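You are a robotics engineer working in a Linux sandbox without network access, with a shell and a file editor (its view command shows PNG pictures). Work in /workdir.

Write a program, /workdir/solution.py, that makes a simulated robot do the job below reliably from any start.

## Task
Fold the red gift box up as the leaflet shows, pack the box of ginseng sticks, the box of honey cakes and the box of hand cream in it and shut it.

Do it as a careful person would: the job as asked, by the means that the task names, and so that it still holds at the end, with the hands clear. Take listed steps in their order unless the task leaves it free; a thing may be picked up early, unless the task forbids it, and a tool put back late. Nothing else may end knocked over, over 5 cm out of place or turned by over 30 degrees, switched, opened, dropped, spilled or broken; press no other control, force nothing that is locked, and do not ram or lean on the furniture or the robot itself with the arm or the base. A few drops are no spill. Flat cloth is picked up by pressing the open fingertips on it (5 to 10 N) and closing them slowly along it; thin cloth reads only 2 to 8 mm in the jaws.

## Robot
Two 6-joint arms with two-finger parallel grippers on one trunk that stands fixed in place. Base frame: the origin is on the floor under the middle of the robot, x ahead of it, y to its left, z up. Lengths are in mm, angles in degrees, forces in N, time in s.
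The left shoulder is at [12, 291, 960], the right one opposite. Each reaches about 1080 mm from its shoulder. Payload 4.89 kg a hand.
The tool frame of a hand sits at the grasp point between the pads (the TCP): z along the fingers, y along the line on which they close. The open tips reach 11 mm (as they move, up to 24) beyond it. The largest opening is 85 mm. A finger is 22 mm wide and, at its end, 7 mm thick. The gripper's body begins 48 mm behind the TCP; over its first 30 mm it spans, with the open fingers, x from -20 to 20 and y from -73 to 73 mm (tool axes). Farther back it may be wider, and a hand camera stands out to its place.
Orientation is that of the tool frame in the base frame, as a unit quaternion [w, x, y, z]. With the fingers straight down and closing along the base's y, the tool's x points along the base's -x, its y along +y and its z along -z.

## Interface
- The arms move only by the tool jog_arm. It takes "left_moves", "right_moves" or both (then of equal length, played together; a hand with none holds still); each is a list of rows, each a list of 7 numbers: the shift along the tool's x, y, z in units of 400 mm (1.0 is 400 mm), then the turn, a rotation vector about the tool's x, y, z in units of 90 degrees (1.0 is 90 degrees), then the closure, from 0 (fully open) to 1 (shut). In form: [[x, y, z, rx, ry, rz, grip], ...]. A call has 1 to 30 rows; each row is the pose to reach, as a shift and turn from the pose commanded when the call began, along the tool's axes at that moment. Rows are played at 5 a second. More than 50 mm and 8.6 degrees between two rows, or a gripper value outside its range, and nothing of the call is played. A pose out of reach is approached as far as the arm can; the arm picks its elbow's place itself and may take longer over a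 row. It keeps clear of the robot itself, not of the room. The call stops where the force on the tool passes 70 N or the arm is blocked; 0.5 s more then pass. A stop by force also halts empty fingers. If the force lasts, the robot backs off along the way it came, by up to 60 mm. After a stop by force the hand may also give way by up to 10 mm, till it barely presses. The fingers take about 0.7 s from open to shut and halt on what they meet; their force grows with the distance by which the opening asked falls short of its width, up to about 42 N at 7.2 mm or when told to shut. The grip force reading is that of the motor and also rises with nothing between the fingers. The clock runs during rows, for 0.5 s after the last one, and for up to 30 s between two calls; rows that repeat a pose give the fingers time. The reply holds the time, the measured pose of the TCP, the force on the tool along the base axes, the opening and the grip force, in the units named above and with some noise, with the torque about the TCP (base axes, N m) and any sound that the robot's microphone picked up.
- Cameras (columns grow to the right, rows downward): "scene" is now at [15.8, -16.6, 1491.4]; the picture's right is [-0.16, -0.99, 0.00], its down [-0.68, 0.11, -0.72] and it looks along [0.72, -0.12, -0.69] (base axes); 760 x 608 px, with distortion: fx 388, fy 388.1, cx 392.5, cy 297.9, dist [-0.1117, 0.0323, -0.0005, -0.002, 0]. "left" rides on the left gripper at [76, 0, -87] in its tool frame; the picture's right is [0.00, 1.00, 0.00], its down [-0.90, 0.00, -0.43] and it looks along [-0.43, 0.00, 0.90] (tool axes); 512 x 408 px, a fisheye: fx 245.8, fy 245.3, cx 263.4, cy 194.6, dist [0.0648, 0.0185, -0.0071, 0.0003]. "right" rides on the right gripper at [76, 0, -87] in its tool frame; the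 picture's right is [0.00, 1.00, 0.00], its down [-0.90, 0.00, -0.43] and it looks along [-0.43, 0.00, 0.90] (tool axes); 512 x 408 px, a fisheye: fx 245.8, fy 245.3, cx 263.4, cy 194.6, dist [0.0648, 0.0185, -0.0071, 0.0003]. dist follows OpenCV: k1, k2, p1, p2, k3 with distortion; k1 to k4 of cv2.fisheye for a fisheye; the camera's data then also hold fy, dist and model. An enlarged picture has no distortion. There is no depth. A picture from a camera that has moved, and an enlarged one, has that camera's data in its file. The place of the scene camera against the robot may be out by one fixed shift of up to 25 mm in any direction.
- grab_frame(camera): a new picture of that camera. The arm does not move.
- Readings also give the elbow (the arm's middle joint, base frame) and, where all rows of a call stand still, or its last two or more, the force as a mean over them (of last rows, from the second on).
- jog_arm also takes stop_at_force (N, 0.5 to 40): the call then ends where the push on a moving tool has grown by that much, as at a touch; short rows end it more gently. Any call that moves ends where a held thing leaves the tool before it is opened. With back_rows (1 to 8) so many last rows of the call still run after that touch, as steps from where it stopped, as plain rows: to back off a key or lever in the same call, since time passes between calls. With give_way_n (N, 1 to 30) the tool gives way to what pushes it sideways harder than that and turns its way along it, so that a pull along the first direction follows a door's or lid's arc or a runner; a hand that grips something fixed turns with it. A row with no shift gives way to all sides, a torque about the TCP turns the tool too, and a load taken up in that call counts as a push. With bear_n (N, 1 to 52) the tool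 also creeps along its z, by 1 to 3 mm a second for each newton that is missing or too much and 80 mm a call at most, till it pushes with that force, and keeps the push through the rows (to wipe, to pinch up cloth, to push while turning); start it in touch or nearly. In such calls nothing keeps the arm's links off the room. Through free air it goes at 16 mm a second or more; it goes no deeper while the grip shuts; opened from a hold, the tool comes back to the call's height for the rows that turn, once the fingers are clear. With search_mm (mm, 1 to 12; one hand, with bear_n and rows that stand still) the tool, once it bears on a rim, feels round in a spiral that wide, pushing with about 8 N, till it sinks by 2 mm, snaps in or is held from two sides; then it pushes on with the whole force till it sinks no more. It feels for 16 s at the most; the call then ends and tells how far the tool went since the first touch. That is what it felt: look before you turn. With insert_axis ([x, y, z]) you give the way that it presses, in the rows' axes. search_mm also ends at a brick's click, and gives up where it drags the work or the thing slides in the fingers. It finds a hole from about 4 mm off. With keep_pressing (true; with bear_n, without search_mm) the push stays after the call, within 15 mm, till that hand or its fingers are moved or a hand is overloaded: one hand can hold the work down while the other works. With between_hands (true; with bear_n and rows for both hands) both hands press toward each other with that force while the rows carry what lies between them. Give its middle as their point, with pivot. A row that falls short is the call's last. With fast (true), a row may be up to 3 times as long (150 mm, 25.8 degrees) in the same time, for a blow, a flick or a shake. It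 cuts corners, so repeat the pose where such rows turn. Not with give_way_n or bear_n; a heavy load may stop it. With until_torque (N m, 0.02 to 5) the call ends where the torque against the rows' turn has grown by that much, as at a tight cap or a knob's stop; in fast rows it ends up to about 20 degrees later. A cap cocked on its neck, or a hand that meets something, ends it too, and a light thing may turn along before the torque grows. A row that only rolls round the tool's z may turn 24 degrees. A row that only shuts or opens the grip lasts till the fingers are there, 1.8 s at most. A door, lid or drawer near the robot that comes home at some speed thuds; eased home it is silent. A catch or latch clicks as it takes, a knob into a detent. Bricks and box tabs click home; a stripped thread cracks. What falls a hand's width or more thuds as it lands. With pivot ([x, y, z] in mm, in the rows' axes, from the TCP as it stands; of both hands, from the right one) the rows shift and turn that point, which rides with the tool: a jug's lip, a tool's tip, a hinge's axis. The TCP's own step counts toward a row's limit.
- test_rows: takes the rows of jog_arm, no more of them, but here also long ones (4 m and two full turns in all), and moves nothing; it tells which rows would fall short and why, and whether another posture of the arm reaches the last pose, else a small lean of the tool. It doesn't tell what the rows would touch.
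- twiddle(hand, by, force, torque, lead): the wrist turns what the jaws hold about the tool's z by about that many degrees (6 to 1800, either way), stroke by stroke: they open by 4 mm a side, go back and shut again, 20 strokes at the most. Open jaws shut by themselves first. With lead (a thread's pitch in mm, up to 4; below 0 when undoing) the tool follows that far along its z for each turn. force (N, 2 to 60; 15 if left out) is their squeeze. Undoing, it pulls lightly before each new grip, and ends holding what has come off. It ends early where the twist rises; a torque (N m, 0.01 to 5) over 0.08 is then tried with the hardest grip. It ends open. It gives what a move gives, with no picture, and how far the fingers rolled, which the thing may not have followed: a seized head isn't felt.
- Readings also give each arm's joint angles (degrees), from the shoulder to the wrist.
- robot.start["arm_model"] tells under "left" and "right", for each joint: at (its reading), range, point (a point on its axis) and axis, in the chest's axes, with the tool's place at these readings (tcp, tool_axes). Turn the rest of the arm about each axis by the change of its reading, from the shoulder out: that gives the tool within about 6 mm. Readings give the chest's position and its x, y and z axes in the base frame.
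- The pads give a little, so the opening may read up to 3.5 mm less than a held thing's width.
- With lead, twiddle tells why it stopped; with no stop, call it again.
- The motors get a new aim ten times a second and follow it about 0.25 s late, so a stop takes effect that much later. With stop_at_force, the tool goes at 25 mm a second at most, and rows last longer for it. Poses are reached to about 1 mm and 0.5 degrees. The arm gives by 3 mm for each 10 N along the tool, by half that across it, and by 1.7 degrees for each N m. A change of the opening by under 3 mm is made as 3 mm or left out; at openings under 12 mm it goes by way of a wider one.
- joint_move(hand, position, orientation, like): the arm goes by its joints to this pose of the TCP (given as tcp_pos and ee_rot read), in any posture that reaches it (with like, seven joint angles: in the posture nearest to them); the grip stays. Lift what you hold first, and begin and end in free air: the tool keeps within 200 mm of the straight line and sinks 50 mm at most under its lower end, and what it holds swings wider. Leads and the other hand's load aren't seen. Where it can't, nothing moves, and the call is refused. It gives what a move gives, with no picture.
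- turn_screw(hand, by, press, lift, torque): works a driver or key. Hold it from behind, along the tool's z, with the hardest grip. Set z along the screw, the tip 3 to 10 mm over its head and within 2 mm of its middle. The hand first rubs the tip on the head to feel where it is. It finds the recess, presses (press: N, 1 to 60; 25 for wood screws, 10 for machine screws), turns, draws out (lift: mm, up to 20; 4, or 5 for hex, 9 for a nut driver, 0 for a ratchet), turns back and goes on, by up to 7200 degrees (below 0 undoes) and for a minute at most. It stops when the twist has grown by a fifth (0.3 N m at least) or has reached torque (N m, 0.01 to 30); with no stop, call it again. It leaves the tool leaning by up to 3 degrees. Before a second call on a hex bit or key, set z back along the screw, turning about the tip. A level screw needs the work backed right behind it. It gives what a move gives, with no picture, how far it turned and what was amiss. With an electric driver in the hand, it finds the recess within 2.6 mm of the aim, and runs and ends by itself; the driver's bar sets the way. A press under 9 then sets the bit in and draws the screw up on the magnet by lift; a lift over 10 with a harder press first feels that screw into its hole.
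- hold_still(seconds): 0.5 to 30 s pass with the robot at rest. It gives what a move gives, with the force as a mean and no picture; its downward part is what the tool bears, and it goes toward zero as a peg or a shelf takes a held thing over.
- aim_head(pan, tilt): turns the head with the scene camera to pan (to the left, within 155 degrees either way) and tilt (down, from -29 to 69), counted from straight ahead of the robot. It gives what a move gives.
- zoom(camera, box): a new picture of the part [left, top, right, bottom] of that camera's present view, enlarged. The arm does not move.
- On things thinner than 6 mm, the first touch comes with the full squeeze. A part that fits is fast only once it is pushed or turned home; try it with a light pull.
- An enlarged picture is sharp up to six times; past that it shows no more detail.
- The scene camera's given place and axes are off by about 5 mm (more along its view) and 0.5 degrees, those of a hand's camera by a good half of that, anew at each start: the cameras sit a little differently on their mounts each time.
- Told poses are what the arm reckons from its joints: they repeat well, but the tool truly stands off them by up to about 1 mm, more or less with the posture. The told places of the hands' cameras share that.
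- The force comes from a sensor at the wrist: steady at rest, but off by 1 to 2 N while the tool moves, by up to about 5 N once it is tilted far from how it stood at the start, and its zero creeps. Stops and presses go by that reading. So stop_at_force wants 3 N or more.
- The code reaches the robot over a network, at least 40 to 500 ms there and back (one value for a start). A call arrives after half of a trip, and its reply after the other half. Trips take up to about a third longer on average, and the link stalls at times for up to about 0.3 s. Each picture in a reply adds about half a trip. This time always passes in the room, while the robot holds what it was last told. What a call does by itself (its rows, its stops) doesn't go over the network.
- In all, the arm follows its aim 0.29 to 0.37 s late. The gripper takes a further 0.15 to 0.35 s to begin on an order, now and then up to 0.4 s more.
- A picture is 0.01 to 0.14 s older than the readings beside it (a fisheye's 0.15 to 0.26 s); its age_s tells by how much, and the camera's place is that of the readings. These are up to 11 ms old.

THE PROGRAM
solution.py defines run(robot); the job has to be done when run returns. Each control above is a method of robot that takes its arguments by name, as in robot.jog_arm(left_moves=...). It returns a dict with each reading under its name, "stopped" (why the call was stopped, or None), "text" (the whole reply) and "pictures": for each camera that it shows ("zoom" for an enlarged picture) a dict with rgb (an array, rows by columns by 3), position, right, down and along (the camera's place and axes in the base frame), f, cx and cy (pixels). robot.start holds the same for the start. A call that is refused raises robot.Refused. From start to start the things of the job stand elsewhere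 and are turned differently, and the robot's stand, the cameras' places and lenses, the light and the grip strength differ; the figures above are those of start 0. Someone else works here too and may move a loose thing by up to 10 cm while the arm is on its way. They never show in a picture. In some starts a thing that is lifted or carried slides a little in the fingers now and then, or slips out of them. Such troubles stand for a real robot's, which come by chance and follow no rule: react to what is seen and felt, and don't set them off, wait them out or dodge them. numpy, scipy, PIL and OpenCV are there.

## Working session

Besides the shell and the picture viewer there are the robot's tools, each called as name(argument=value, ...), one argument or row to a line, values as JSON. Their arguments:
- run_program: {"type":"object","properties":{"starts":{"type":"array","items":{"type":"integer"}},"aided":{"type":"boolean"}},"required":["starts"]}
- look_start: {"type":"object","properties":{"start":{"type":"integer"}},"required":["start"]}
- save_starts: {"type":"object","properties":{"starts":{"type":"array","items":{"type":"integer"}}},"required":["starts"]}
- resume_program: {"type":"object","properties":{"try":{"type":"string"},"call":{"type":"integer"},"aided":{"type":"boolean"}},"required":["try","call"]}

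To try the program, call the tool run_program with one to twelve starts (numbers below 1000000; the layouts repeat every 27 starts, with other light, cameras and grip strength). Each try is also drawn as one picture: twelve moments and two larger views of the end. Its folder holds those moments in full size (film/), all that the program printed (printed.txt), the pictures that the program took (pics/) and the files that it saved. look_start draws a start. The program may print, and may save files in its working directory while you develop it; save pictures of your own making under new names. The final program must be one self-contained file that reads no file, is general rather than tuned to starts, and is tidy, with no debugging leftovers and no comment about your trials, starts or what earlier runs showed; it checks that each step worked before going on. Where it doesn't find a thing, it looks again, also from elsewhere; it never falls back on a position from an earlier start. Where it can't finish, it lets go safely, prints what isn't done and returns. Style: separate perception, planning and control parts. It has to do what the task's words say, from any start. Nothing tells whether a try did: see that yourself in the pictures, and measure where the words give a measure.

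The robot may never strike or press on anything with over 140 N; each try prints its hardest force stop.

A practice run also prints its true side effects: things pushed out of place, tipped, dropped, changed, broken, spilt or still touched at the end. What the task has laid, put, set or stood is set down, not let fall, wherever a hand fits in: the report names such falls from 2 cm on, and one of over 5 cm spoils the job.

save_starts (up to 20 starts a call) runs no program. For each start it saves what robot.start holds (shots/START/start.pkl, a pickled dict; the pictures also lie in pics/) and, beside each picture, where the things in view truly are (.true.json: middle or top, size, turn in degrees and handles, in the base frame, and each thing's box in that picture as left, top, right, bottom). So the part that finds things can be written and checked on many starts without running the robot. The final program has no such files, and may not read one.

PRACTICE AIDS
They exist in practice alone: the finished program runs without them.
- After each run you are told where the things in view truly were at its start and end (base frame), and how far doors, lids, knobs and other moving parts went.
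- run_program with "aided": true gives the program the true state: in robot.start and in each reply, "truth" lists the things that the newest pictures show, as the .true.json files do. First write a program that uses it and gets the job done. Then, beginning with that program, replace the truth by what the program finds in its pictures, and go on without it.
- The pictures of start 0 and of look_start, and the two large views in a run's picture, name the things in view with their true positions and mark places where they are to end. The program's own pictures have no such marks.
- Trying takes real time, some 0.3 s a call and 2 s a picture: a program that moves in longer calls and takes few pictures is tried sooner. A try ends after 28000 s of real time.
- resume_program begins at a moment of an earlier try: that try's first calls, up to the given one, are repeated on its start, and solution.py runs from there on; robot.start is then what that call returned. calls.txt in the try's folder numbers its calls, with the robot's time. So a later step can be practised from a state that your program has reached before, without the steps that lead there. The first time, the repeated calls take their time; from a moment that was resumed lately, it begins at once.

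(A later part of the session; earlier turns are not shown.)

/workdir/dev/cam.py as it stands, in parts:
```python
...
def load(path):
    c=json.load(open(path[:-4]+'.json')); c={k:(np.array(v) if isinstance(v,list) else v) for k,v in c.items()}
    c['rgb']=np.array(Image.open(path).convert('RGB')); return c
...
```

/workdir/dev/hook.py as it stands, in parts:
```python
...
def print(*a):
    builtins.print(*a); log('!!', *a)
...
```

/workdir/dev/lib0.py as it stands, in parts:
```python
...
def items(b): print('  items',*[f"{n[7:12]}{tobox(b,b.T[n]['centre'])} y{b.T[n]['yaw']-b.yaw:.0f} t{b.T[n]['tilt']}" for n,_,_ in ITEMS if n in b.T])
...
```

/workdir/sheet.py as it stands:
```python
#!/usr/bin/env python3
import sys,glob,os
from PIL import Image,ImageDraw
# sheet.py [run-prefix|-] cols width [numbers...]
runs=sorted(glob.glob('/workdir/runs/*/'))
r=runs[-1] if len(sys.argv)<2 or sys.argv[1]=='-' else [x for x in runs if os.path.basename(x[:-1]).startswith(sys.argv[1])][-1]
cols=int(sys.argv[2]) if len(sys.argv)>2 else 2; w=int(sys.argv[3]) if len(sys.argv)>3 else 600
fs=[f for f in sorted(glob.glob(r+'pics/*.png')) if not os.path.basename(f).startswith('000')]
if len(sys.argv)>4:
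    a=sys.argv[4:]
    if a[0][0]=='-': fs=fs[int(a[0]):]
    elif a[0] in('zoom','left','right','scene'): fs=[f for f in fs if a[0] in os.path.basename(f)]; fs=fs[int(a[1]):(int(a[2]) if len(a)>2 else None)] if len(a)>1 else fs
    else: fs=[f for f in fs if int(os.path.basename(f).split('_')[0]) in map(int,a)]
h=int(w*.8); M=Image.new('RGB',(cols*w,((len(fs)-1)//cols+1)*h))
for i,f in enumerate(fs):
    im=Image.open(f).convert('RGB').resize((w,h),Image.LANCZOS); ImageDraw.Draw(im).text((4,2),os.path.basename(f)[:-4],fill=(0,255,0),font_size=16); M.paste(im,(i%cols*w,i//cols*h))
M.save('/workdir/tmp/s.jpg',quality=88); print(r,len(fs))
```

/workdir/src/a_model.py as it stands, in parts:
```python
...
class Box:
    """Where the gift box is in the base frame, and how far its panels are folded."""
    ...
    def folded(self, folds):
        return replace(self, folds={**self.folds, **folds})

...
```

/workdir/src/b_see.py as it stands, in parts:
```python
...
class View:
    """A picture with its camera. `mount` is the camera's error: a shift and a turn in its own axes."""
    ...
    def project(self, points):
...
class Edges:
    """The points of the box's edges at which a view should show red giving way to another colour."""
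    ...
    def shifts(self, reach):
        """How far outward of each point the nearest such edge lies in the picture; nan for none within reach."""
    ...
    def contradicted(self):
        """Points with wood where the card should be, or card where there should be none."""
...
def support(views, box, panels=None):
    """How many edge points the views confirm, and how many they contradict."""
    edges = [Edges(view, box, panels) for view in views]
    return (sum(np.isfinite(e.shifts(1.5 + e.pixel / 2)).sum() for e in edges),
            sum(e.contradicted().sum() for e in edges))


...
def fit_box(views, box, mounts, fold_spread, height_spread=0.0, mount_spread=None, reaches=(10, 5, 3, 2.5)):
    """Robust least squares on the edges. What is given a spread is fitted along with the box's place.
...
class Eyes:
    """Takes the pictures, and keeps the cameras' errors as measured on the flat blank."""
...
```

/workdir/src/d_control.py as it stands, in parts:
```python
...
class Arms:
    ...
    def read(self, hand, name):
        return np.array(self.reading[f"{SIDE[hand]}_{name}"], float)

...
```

```bash
cd /workdir; python3 sheet.py 038_start0 2 520 32 34 35 45 46 66; cp tmp/s.jpg tmp/s1.jpg; sed -n '6,17p;113,118p;232,243p;270,274p' runs/038_start3/log.txt | cut -c1-240
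```

```text
/workdir/runs/038_start0/ 6
#8 land:3 l[-167.9  -83.4    6.9] F[-0.2 -0.2  0.3] g0 r[168.5  83.4   7.3] F[-0.3 -0.3  0.2] g0 |  
#9 land:7 l[-167.3  -83.3    1.8] F[ 0.7 -0.2  0.3] g0 r[168.3  83.7   2.1] F[ 0.2 -0.4  0.8] g0 |  
#10 land:7 l[-167.7  -83.2    0.1] F[0.3 0.  0.6] g0 r[168.   83.7   0.1] F[-0.4 -0.2  1. ] g0 |  
#11 land:7 l[-167.9  -83.2   -0.7] F[-0.6  0.   3.2] g0 r[167.9  83.8   0.3] F[-0.3 -0.2  0.7] g0 |  
#12 land:7 l[-167.8  -83.2   -0.7] F[-0.3  0.5  3. ] g0 r[168.   83.7  -0.3] F[-0.3 -0.7  3.4] g0 |  
#13 slide:15 l[-157.   -72.8   -0.6] F[-1.5 -0.9  3.5] g0 r[157.6  73.   -0.4] F[1.7 2.2 4.2] g0 |  
#14 slide:18 l[-213.3  -63.6   -0.7] F[1.9 0.2 2.3] g0 r[101.9  80.8  -0.2] F[3.3 0.  5. ] g0 |  BOX[-55.4   6.2   0.5]y-1t0 
#15 slide:18 l[-270.9  -55.6   -0.7] F[ 2.1 -0.7  3.7] g0 r[43.3 89.3 -0.3] F[ 2.1 -0.2  3.1] g0 |  BOX[-113.7   14.2    0.5]y-1t0 
#16 slide:18 l[-304.1  -24.5   -0.6] F[ 0.6 -2.1  3.4] g0 r[30.2 66.  -0.6] F[-1.3  2.   2.9] g0 |  BOX[-139.2   21.     1.5]y-10t0 
#17 slide:18 l[-325.9   51.4   -0.6] F[-0.1 -2.1  3.5] g0 r[19.6 37.4 -0.3] F[2.4 1.1 3.4] g0 |  BOX[-152.    43.3    1.5]y-27t0 
#18 slide:18 l[-333.6   87.4   -0.7] F[-0.  -1.4  2.9] g0 r[ 6.  27.6 -0.3] F[-0.9 -0.6  1.4] g0 |  BOX[-164.6   56.3    1.5]y-35t0 stopped in row 6 (left hand): the force on the tool passed its limit at 70 N (the readings are from after th
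!! Could not slide the blank to the workplace: stopped in row 6 (left hand): the force on the tool passed its limit at 70 N (the readings are from after the stop); the commanded pose is now the measured one
== STEP 5 after call 135 t=225.8 real=583: turn in the right front ear
#136 fold_ear:5 l[-194.4    0.4    4.4] F[ 0.8 -2.6 25.7] g86 r[ 131.  -112.    15.2] F[-0.3 -1.3 -1.1] g0 |  
#137 fold_ear:6 l[-194.4    0.5    4.3] F[-0.1 -1.9 25. ] g86 r[ 68.6 -31.5  15. ] F[ 0.5 -0.3 -0.1] g0 | rfe=149 rbe=-16 
#138 fold_ear:7 l[-194.4    0.5    4.3] F[-0.2 -2.1 25. ] g86 r[ 68.7 -31.5  14.9] F[ 0.5 -0.8 -0.4] g0 |  
#139 watch:1 l[-194.4    0.5    4.3] F[ 0.1 -2.1 25.5] g86 |  
  LOOK#142 0.5s [587.6  54.4 725. ] -88.3 moved[0. 1.] sup[(57, 1), (194, 6), (372, 0)] rfe=-2 ERR[-0.4  1.6 -0. ] y-0.3 
== STEP 11 after call 286 t=517.1 real=1311: lock the left inner wall
#287 tuck_side:8 l[-115.6    1.7  100.4] F[-1.  -1.6  0.5] g70 r[90.  -1.3  2.5] F[ 0.3  0.7 25.4] g56 | lfe=90 lbe=90 ls=4 
#288 tuck_side:9 l[-71.4   0.9  72.9] F[ 0.8 -1.4  2.4] g64 r[90.  -1.3  2.5] F[ 0.4  0.5 25.4] g56 | ls=65 li=24 
#289 tuck_side:10 l[-91.2  -0.5  34.4] F[14.1  0.8 12.7] g18 r[89.5 -1.5  2.5] F[-1.2  0.8 24.4] g56 | ls=77 li=94 
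#290 tuck_side:14 l[-95.6  -0.1  23.6] F[3.1 1.  1.8] g12 r[89.  -1.7  3.8] F[ 0.3 -1.4  4.5] g54 | ls=69 li=108 stopped in row 1 (left hand): the held thing left the tool; the commanded pose is now the measured one
#291 tuck_side:14 l[-95.8  -0.3  23.4] F[1.5 1.  0.5] g12 r[89.1 -1.7  3.8] F[ 0.4 -1.   3.7] g54 |  
#292 tuck_side:15 l[-96.   -0.4  23.4] F[-0.3  0.8  0.3] g9 r[89.1 -1.5  3.8] F[ 0.5 -1.   3. ] g54 | li=110 
#293 tuck_side:16 l[-95.8   0.5  22.4] F[0.7 0.8 0.6] g40 r[89.1 -1.4  3.8] F[ 0.3 -0.7  3.1] g54 | ls=76 li=104 
#294 tuck_side:18 l[-95.8  -0.6  85.5] F[0.5 0.4 0.2] g0 r[89.1 -1.4  3.7] F[ 0.3 -1.4  3.7] g54 |  
#295 tuck_side:19 l[-94.7   0.3  78.1] F[ 0.8 -4.7 28.2] g0 r[89.4 -1.5  4. ] F[0.7 0.2 2.5] g54 | ls=92 li=89  heard: click, click
#296 watch:1 r[88.9 -1.4  3.8] F[ 0.3 -0.6  2.9] g54 |  
  LOOK#299 0.8s [587.  58. 725.] -88.6 moved[-2.9  0.9] sup[(229, 9), (99, 3), (151, 2)] lo=93 ERR[-1.9  1.1 -0. ] y0.4 F+19 lfe-9
== STEP 13 after call 330 t=585.0 real=1477: lock the right inner wall
#331 tuck_side:8 l[-92.3  -2.3   9.8] F[ 0.5  0.5 30.2] g53 r[112.1   4.4 111.8] F[ 0.7 -1.  -0.9] g70 | ro=90 rs=11 ri=6 
#332 tuck_side:9 l[-92.1  -2.3   9.9] F[ 0.5  1.3 30.3] g53 r[68.9  3.7 93.4] F[ 1.4 -1.2 19.3] g64 | ls=94 li=86 ri=2 
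#333 tuck_side:10 l[-92.   -1.3  10.3] F[ 0.7 -0.9  4.7] g53 r[73.9  5.4 89.1] F[ 2.1 -1.5  5.9] g49 |  stopped in row 15 (right hand): the force on the tool passed its limit at 74 N (the readings are from after th
!! Could not lock the right inner wall: stopped in row 15 (right hand): the force on the tool passed its limit at 74 N (the readings are from after the stop); the commanded pose is now the measured one
```

View /workdir/tmp/s1.jpg

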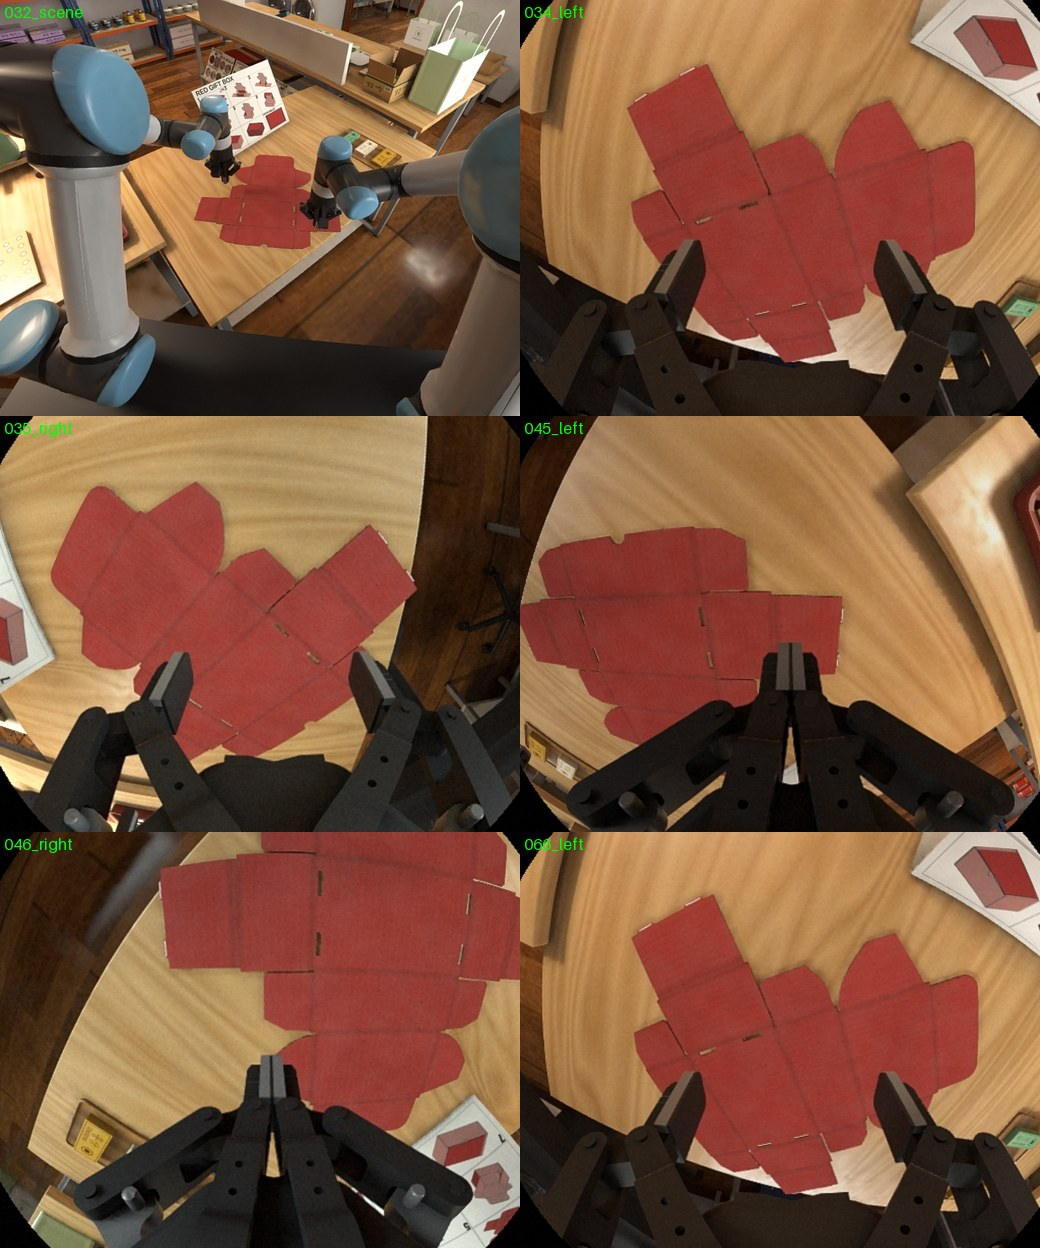

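```bash
cd /workdir; cat > dev/replay.py <<'E'
"""helpers: replay the looks of a run offline"""
import sys,glob,json,pickle,hashlib,os,numpy as np,cv2
from PIL import Image
np.set_printoptions(precision=1,suppress=True,linewidth=200)
exec(''.join(open(f'/workdir/src/{f}.py').read() for f in('a_model','b_see','c_plan')))
def index(run):
    c=run+'/md5.pkl'
    if os.path.exists(c): return pickle.load(open(c,'rb'))
    d={hashlib.md5(np.ascontiguousarray(np.array(Image.open(f).convert('RGB'))).tobytes()).hexdigest():f for f in glob.glob(run+'/pics/*.png')}
    pickle.dump(d,open(c,'wb')); return d
def pic(f):
    d=json.load(open(f[:-4]+'.json')); d={k:(np.array(v,float) if isinstance(v,list) else v) for k,v in d.items()}; d['rgb']=np.array(Image.open(f).convert('RGB')); d['file']=f; return d
def looks(run):
    run=sorted(glob.glob('/workdir/runs/'+run))[-1]; I=index(run); L=pickle.load(open(run+'/looks.pkl','rb'))
    for l in L: l['files']=[I.get(m) for c,m in l['pics']]; l['run']=os.path.basename(run)
    return L
def views(l): return [View(c,pic(f),l['mounts'][c]) for (c,m),f in zip(l['pics'],l['files'])]
def overlay(V,box,out='/workdir/tmp/o.jpg',w=640):
    ims=[]
    for v in V:
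        im=np.ascontiguousarray(v.picture['rgb'][...,::-1]); k=w/im.shape[1]; im=cv2.resize(im,(w,int(w*.8)),interpolation=cv2.INTER_CUBIC)
        e=Edges(v,box); ok=np.isfinite(e.shifts(1.5+e.pixel/2)); bad=e.contradicted()
        for p,a,b in zip(v.project(e.point),ok,bad): cv2.circle(im,(int((p[0]+.5)*k),int((p[1]+.5)*k)),2 if b else 1,(255,0,0) if b else (0,255,0) if a else (0,255,255),-1)
        ims.append(im)
    if len(ims)==3: ims.append(0*ims[0])
    cv2.imwrite(out,np.vstack([np.hstack(ims[i:i+2]) for i in range(0,len(ims),2)]) if len(ims)>1 else ims[0],[1,88])
def eyes(l,V):
    E=Eyes(None); E.mounts=dict(l['mounts']); E.calibrated=l['cal']; E.box_views=lambda b:V; return E
E
cat > tmp/r1.py <<'E'
exec(open('/workdir/dev/replay.py').read())
L=looks('038_start0'); l=[x for x in L if x['n']==28][0]; V=views(l); b=Box(*l['box']); t=Box(*l['truth'])
print(b.origin,b.yaw,t.origin,t.yaw,[support([v],t) for v in V])
f=fit_box(V,b,l['mounts'],{},3)[0]; print(f.origin,f.yaw,[support([v],f) for v in V])
overlay(V,f)
E
python3 tmp/r1.py
```

```text
[585.   60.  724.8] -90.0 [581.  60. 725.] -89.0 [(np.int64(145), np.int64(11)), (np.int64(73), np.int64(62))]
[581.4  60.6 728. ] -89.57946323228894 [(np.int64(278), np.int64(4)), (np.int64(68), np.int64(118))]
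```

View /workdir/tmp/o.jpg

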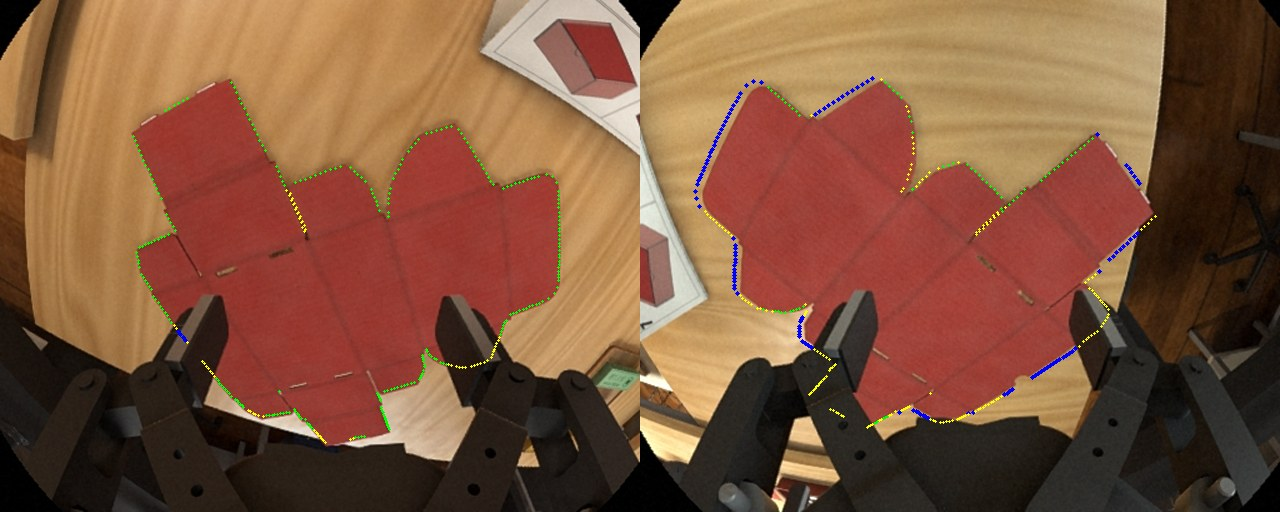

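```bash
cd /workdir; grep -n "STEP 11" -A26 runs/038_start11/log.txt | cut -c1-230; grep -n "slide:18" runs/038_start11/log.txt runs/037_start17/log.txt | grep -B1 stopped | cut -c1-200;  grep -n "LOOK\|CAL" runs/038_start11/log.txt | cut -c1-200 | head -24; ls runs/038_start3/ runs/038_start3/film; head -30 runs/038_start3/calls.txt | cut -c1-200
```

```text
166:== STEP 11 after call 198 t=393.7 real=1002: lock the left inner wall
167-#199 tuck_side:8 l[-114.3    2.5  100.6] F[-1.   1.  -1.3] g70 r[90.2 -1.9  1.6] F[ 1.2  0.2 26.4] g58 | lbe=90 lo=90 ls=7 li=11 
168-#200 tuck_side:9 l[-70.2   1.   72.7] F[-0.1  0.9  1.5] g64 r[90.2 -1.9  1.6] F[ 1.3 -0.  26.5] g58 | ls=68 li=21 
169-#201 tuck_side:10 l[-88.9  -0.7  32.7] F[15.1  0.1  7.4] g24 r[89.8 -2.   1.5] F[-0.2  0.4 26.4] g59 | ls=97 li=66 
170-#202 tuck_side:14 l[-88.9   0.1  26.3] F[12.8  0.   5.2] g24 r[89.7 -2.   1.5] F[ 0.4  0.6 26.2] g59 |  
171-#203 tuck_side:15 l[-89.2   0.   26.2] F[12.3  0.   5.5] g24 r[89.7 -2.   1.5] F[-0.1  0.4 26.6] g59 | li=68 
172-#204 tuck_side:16 l[-94.7   0.2  21.7] F[ 1.7 -1.1 -0.1] g40 r[89.6 -2.   1.5] F[ 0.1  0.2 26.3] g59 |  
173-#205 tuck_side:18 l[-94.5  -0.2  85.3] F[-0.2 -0.7  0.6] g0 r[89.7 -2.   1.5] F[-0.  -0.9 26.8] g59 | lbe=87 lo=50 ls=69 li=44 
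174-#206 tuck_side:19 l[-94.8  -0.   78.5] F[-2.7 -5.3 27.8] g0 r[89.7 -2.   1.6] F[ 0.2  1.  25.8] g58 | li=47 
175-#207 watch:1 r[89.7 -2.   1.4] F[ 0.9 -0.1 26.9] g59 | B=90 ls=56 
176-!! Could not lock the left inner wall: the tabs have not clicked
177-#208 lift_off:3 r[92.  -3.7  4. ] F[1.3 0.4 1.6] g54 |  stopped in row 3 (right hand): the held thing left the tool; the commanded pose is now the measured one
178-#209 lift_off:3 r[90.6 -3.7  4.7] F[1.1 0.4 1. ] g54 |  
179-#210 lift_off:4 r[ 90.4  -4.  130. ] F[0.4 0.6 0.2] g54 | li=38 
180-#211 watch:1 |  
181-#212 come_over:3 r[ 91.1  -1.7 129.3] F[0.4 0.5 0. ] g54 |  
182-  LOOK#215 0.3s [582.7  57.7 724.8] -89.3 moved[-1.4 -0.4] sup[(203, 18), (162, 19), (171, 14)]  ERR[ 0.3  0.7 -0.2] y-0.3 F+16 ls+34
183-#216 come_over:3 r[ 91.9  -1.4 130.1] F[ 0.4  0.4 -0.3] g54 |  
184-  LOOK#219 0.4s [582.7  57.8 724.8] -89.3 moved[-0.1 -0. ] sup[(202, 18), (163, 19), (169, 14)]  ERR[ 0.2  0.7 -0.2] y-0.3 F+16 ls+34 li+52
185-#220 press:3 r[91.8 -1.5 10.5] F[0.  0.6 0.3] g54 |  
186-#221 press:6 r[90.  -1.4  2.9] F[ 0.2 -2.2 13.6] g56 |  
187-#222 press:6 r[89.5 -1.4  2. ] F[ 0.2 -2.6 23.5] g58 |  
188-#223 press:6 r[89.7 -1.3  1.9] F[-0.3 -1.3 26. ] g58 |  
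189-  LOOK#226 0.4s [582.7  57.9 724.8] -89.4 moved[-0.1  0.1] sup[(202, 18), (101, 1), (141, 9)]  ERR[ 0.1 -0.3 -0.2] y-0.4 F+15 lfe-5 ls+34
190-#227 tuck_side:13 l[-95.1  -3.1  72.4] F[-1.8 -0.9  3.6] g39 r[89.3 -0.4  3.2] F[ 1.  -0.8  4.4] g55 | lo=42 ls=81 stopped in row 8 (left hand): the force on the tool changed by as much as was asked; the commanded pose now li
191-#228 tuck_side:14 l[-94.7   1.2  28.4] F[-1.2  1.1  9.2] g70 r[89.7 -0.4  3.3] F[ 1.  -0.5  5. ] g54 | ls=89 li=29 rfe=96 BOX[11.9  2.1  1.2]y0t0 
192-#229 tuck_side:15 l[-94.8   1.3  26.5] F[-1.6  1.   8.9] g70 r[89.7 -0.3  3.3] F[ 1.1 -0.3  4.6] g54 |  
runs/038_start11/log.txt:14:#16 slide:18 l[-324.7  166.     2. ] F[-2.2 -0.4  3.2] g0 r[-101.   -98.5    1.3] F[2.2 1.2 3.4] g0 |  BOX[-213.    34.     2.9]y-24t0 
runs/038_start11/log.txt:15:#17 slide:18 l[-307.9  179.2    1.7] F[0.2 0.2 0. ] g0 r[-118.7 -111.5    1.7] F[ 0.5 -0.4  0.4] g0 |  BOX[-214.3   34.6    3.9]y-32t0 stopped in row 6 (left hand): the for
--
runs/037_start17/log.txt:15:#17 slide:18 l[-375.3 -133.6   -1.3] F[ 2.2 -2.1  2.5] g0 r[-56.9   3.   -0.6] F[2.3 1.4 3.4] g0 |  BOX[-214.   -64.7    1.1]y-2t0 
runs/037_start17/log.txt:16:#18 slide:18 l[-424.   -66.9   -1.3] F[ 0.3 -0.9  1.3] g0 r[-82.8 -15.1  -0.7] F[-0.2 -0.8  1.5] g0 |  BOX[-253.8  -41.8    1.1]y-17t0 stopped in row 10 (left hand): the fo
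3:  LOOK#4 0.2s [ 758.7 -102.3  724.4] -20.1 moved[-27.   -2.7] sup[(177, 0), (119, 4)]  ERR[ 1.1 -0.9 -0.6] y-0.1 
5:  LOOK#7 0.2s [ 758.2 -100.4  723.1] -20.2 moved[-1.1  1.6] sup[(93, 0), (95, 0)]  ERR[-0.   0.7 -1.9] y-0.2 
22:  LOOK#25 0.6s [568.6   4.2 724.5] -52.0 moved[-23.8 -18.7] sup[(182, 0), (100, 0)]  ERR[ 1.2 -1.4 -0.5] y-0.0 
24:  LOOK#28 0.2s [569.8   6.3 723.2] -51.9 moved[-0.9  2.2] sup[(110, 0), (100, 0)]  ERR[ 0.3  0.8 -1.8] y0.1 
36:  LOOK#43 0.2s [581.1  61.4 723.5] -89.6 moved[-1.4 -3.9] sup[(253, 3), (182, 0)]  ERR[-1.4 -1.9 -1.5] y-0.6 
38:  CAL [582.2  59.7 724.8] -89.8 ERR[ 0.3 -0.8 -0.2] y-0.8 scene[-15.74, 12.65, -4.63, 0.14, -0.49, -0.03] left[3.26, 2.25, -0.18, -0.01, 0.36, -0.42] right[-1.06, -0.75, -5.47, -0.16, -0.06, -0.58]
41:  LOOK#53 0.3s [582.8  59.9 724.8] -89.8 moved[-0.2  0.5] sup[(204, 0), (305, 0), (268, 0)]  ERR[ 0.1 -0.2 -0.2] y-0.8 
47:  LOOK#61 0.3s [583.7  58.5 724.8] -89.7 moved[1.4 0.9] sup[(119, 0), (256, 0), (287, 0)]  ERR[ 0.5  0.7 -0.2] y-0.7 
57:  LOOK#73 0.5s [586.1  56.9 724.8] -89.4 moved[1.6 2.4] sup[(81, 3), (252, 0), (239, 0)] F=15 ERR[ 0.1  0.1 -0.2] y-0.4 
80:  LOOK#97 1.0s [581.6  56.3 724.8] -89.0 moved[ 0.5 -4.5] sup[(73, 12), (198, 10), (215, 9)] B=48 ERR[ 0.7 -1.5 -0.2] y0.0 
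89:  LOOK#107 0.3s [582.1  56.3 724.8] -89.1 moved[0.  0.5] sup[(67, 1), (186, 9), (215, 4)]  ERR[ 0.7 -0.9 -0.2] y-0.1 
96:  LOOK#116 0.7s [583.8  56.3 724.8] -88.9 moved[0.1 1.7] sup[(69, 2), (138, 10), (306, 4)] F=87 ERR[ 0.7 -0.2 -0.2] y-0.9 
105:  LOOK#126 0.2s [582.6  56.3 724.8] -88.7 moved[-0.  -1.3] sup[(45, 4), (181, 11), (352, 4)]  ERR[ 0.7 -0.5 -0.2] y-0.7 
112:  LOOK#135 0.8s [581.3  56.2 724.8] -89.2 moved[-0.  -1.3] sup[(52, 4), (219, 19), (388, 1)] B=90 ERR[ 0.8  0.3 -0.2] y-0.2 
118:  LOOK#142 0.5s [582.4  56.4 724.8] -88.9 moved[-0.1  1.1] sup[(54, 0), (219, 11), (370, 1)] rfe=87 ERR[ 0.6  0.4 -0.2] y0.1 
124:  LOOK#149 0.5s [582.5  56.6 724.8] -88.9 moved[-0.2  0.1] sup[(60, 6), (238, 3), (344, 0)] rbe=86 ERR[ 0.4  0.5 -0.2] y0.1 
131:  LOOK#157 0.3s [582.6  56.7 724.8] -88.8 moved[-0.1  0.1] sup[(172, 7), (153, 4), (317, 8)]  ERR[ 0.3  0.6 -0.2] y0.2 
136:  LOOK#164 0.3s [582.6  56.7 724.8] -88.9 moved[ 0. -0.] sup[(164, 6), (69, 0), (287, 4)]  ERR[ 0.4  0.6 -0.2] y0.1 
141:  LOOK#171 0.6s [582.6  56.6 724.8] -88.9 moved[0. 0.] sup[(163, 4), (69, 0), (270, 4)] lfe=81 ERR[ 0.4  0.6 -0.2] y0.1 lfe-7
147:  LOOK#178 0.5s [582.5  56.2 724.8] -88.8 moved[ 0.4 -0.1] sup[(188, 1), (54, 0), (237, 4)] lbe=84 ERR[ 0.7 -0.5 -0.2] y0.2 lfe-6
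154:  LOOK#186 0.5s [583.3  56.5 724.8] -89.1 moved[-0.2  0.8] sup[(266, 1), (78, 0), (210, 5)] F=103 ERR[ 0.5  0.3 -0.2] y-0.1 F+14 lfe-5
165:  LOOK#198 0.7s [583.1  56.4 724.8] -89.1 moved[ 0.1 -0.2] sup[(209, 3), (77, 1), (203, 4)] lo=43 ERR[-0.3  0.1 -0.2] y-0.1 F+15
182:  LOOK#215 0.3s [582.7  57.7 724.8] -89.3 moved[-1.4 -0.4] sup[(203, 18), (162, 19), (171, 14)]  ERR[ 0.3  0.7 -0.2] y-0.3 F+16 ls+34
184:  LOOK#219 0.4s [582.7  57.8 724.8] -89.3 moved[-0.1 -0. ] sup[(202, 18), (163, 19), (169, 14)]  ERR[ 0.2  0.7 -0.2] y-0.3 F+16 ls+34 li+52
runs/038_start3/:
calls.txt
film
film.png
log.txt
looks.pkl
pics
printed.txt
solution.py
state0.pkl
state1.pkl
state10.pkl
state11.pkl
state12.pkl
state13.pkl
state2.pkl
state3.pkl
state4.pkl
state5.pkl
state6.pkl
state7.pkl
state8.pkl
state9.pkl

runs/038_start3/film:
00_0s.png
01_18s.png
02_50s.png
03_73s.png
04_112s.png
05_148s.png
06_217s.png
07_273s.png
08_387s.png
09_482s.png
10_631s.png
11_690s.png
1 0.1 s grab_frame
2 3.8 s jog_arm
3 3.9 s grab_frame
4 4.0 s grab_frame
5 5.6 s jog_arm
6 5.7 s grab_frame
7 5.9 s grab_frame
8 7.0 s jog_arm
9 8.2 s jog_arm
10 9.1 s jog_arm
11 10.0 s jog_arm
12 11.0 s jog_arm
13 12.5 s jog_arm
14 15.2 s jog_arm
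15 18.0 s jog_arm
16 20.7 s jog_arm
17 23.4 s jog_arm
18 25.2 s jog_arm
19 28.2 s jog_arm
20 29.7 s jog_arm
21 32.6 s jog_arm
22 34.4 s jog_arm
23 34.5 s grab_frame
24 38.1 s jog_arm
25 38.2 s grab_frame
26 38.3 s grab_frame
27 39.9 s jog_arm
28 40.0 s grab_frame
29 40.1 s grab_frame
30 41.3 s jog_arm
```

```bash
cd /workdir; cat > tmp/r1.py <<'E'
exec(open('/workdir/dev/replay.py').read())
L=looks('038_start3'); l=[x for x in L if x['n']==142][0]; V=views(l); b=Box(*l['found']); t=Box(*l['truth'])
print(b.folds,t.folds)
for a in range(-30,110,5): print(a,[tuple(map(int,support([v],b.folded({'right front ear':a}),{'right front ear'}))) for v in V])
overlay(V,b.folded({'right front ear':85}))
E
python3 tmp/r1.py
```

```text
{'floor': 0.0, 'front': np.float64(81.68663366066124), 'back': np.float64(89.12448923727007), 'lid': np.float64(-0.385135188251314), 'flap': np.float64(-0.496243911598382), 'left front ear': np.float64(-22.385554029460074), 'left back ear': np.float64(-15.369851692930151), 'left wing': np.float64(0.41973349761450085), 'left outer': np.float64(-0.7072395274562608), 'left strip': np.float64(1.061193474182949), 'left inner': np.float64(1.0611944624121703), 'right front ear': np.float64(-2.206381262459651), 'right back ear': np.float64(-16.403088243802248), 'right wing': np.float64(1.6430114727029541), 'right outer': np.float64(-0.7904461189060215), 'right strip': np.float64(0.4285326202494904), 'right inner': np.float64(0.45987979342990193)} {'floor': 0.0, 'front': 82.7, 'back': 88.1, 'lid': -1.4, 'flap': 0.0, 'left front ear': -21.9, 'left back ear': -16.2, 'left wing': 0.0, 'left outer': -0.0, 'left strip': -0.7, 'left inner': 0.8, 'right front ear': 148.6, 'right back ear': -16.2, 'right wing': 2.7, 'right outer': 0.2, 'right strip': -0.1, 'right inner':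 -0.1}
-30 [(0, 0), (2, 23), (2, 17)]
-25 [(0, 0), (1, 15), (2, 15)]
-20 [(0, 0), (0, 0), (1, 11)]
-15 [(0, 0), (0, 0), (2, 9)]
-10 [(0, 0), (0, 0), (4, 3)]
-5 [(0, 0), (0, 0), (8, 0)]
0 [(0, 0), (0, 0), (2, 0)]
5 [(0, 0), (0, 0), (0, 0)]
10 [(0, 0), (3, 0), (0, 0)]
15 [(0, 0), (2, 0), (0, 0)]
20 [(0, 0), (2, 0), (0, 0)]
25 [(0, 0), (3, 0), (0, 0)]
30 [(0, 0), (3, 0), (0, 0)]
35 [(0, 0), (3, 0), (0, 0)]
40 [(0, 0), (3, 0), (0, 0)]
45 [(0, 0), (2, 0), (0, 0)]
50 [(0, 0), (2, 0), (0, 0)]
55 [(0, 0), (3, 0), (0, 0)]
60 [(0, 0), (3, 0), (0, 0)]
65 [(0, 0), (4, 0), (0, 0)]
70 [(0, 0), (5, 0), (0, 0)]
75 [(0, 0), (6, 0), (0, 0)]
80 [(0, 0), (8, 0), (0, 0)]
85 [(0, 0), (9, 0), (0, 0)]
90 [(0, 0), (7, 0), (0, 0)]
95 [(0, 0), (5, 0), (0, 0)]
100 [(0, 0), (3, 0), (0, 0)]
105 [(0, 0), (2, 0), (2, 0)]
```

View /workdir/tmp/o.jpg

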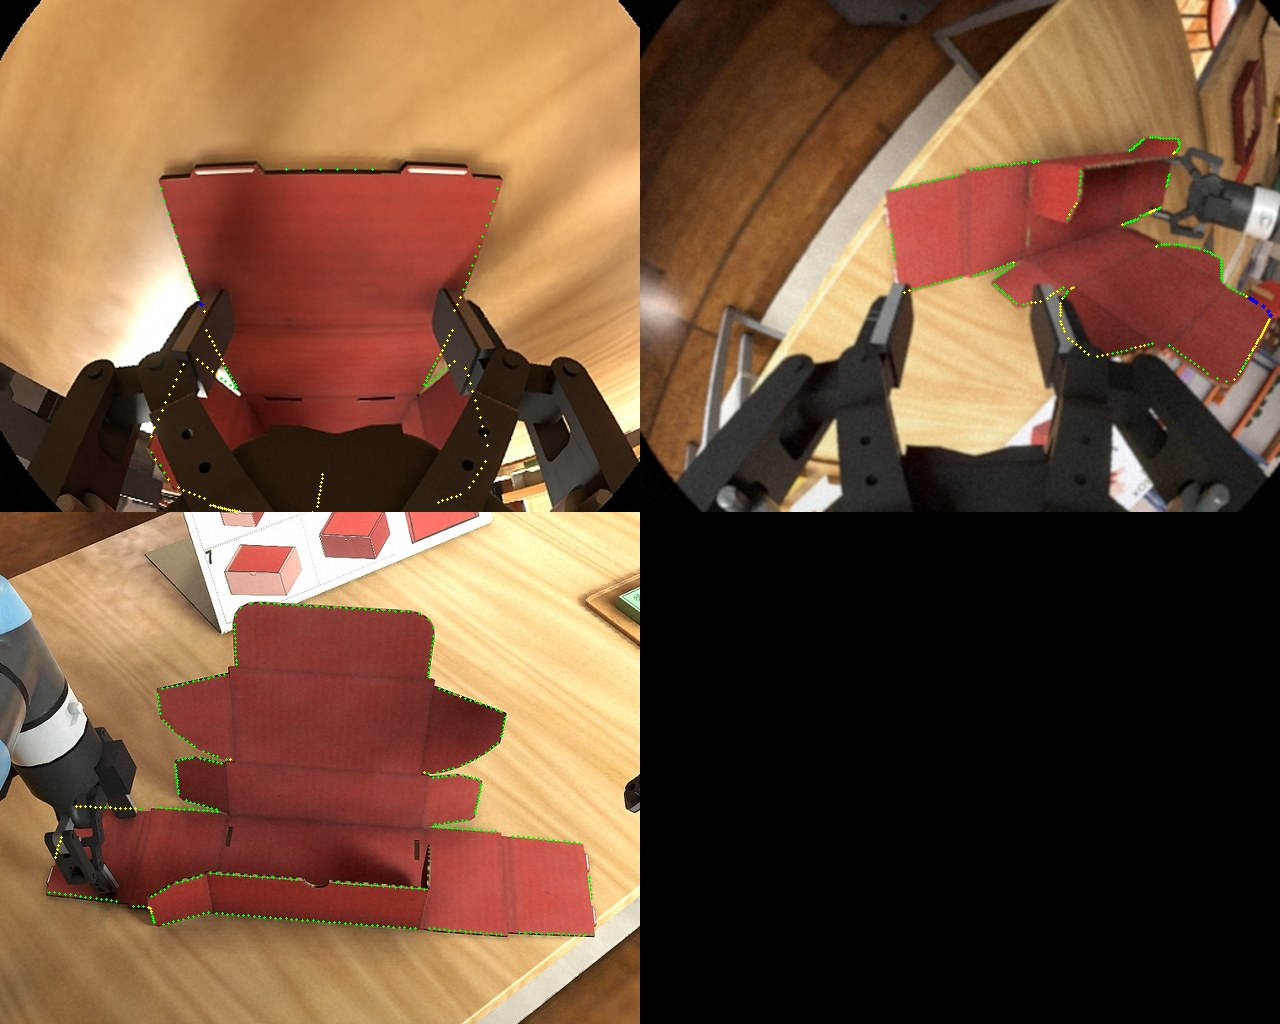

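```bash
cd /workdir; grep -l "down-90" runs/*/printed.txt; for r in $(grep -l "down-90" runs/*/printed.txt | tail -3); do echo $r; grep -E "flat|down-|squeeze|open|z6[79]" $r | cut -c1-330; done
```

```text
(no output)
```

```bash
cd /workdir; ls runs/031_start0 runs/032_start0; grep -v "^$" runs/032_start0/printed.txt | cut -c1-260 | tail -32; grep -v "^$" runs/031_start0/printed.txt | cut -c1-260 | tail -24
```

```text
runs/031_start0:
calls.txt
film
film.png
log.txt
pics
printed.txt
solution.py

runs/032_start0:
calls.txt
film
film.png
log.txt
pics
printed.txt
solution.py
```

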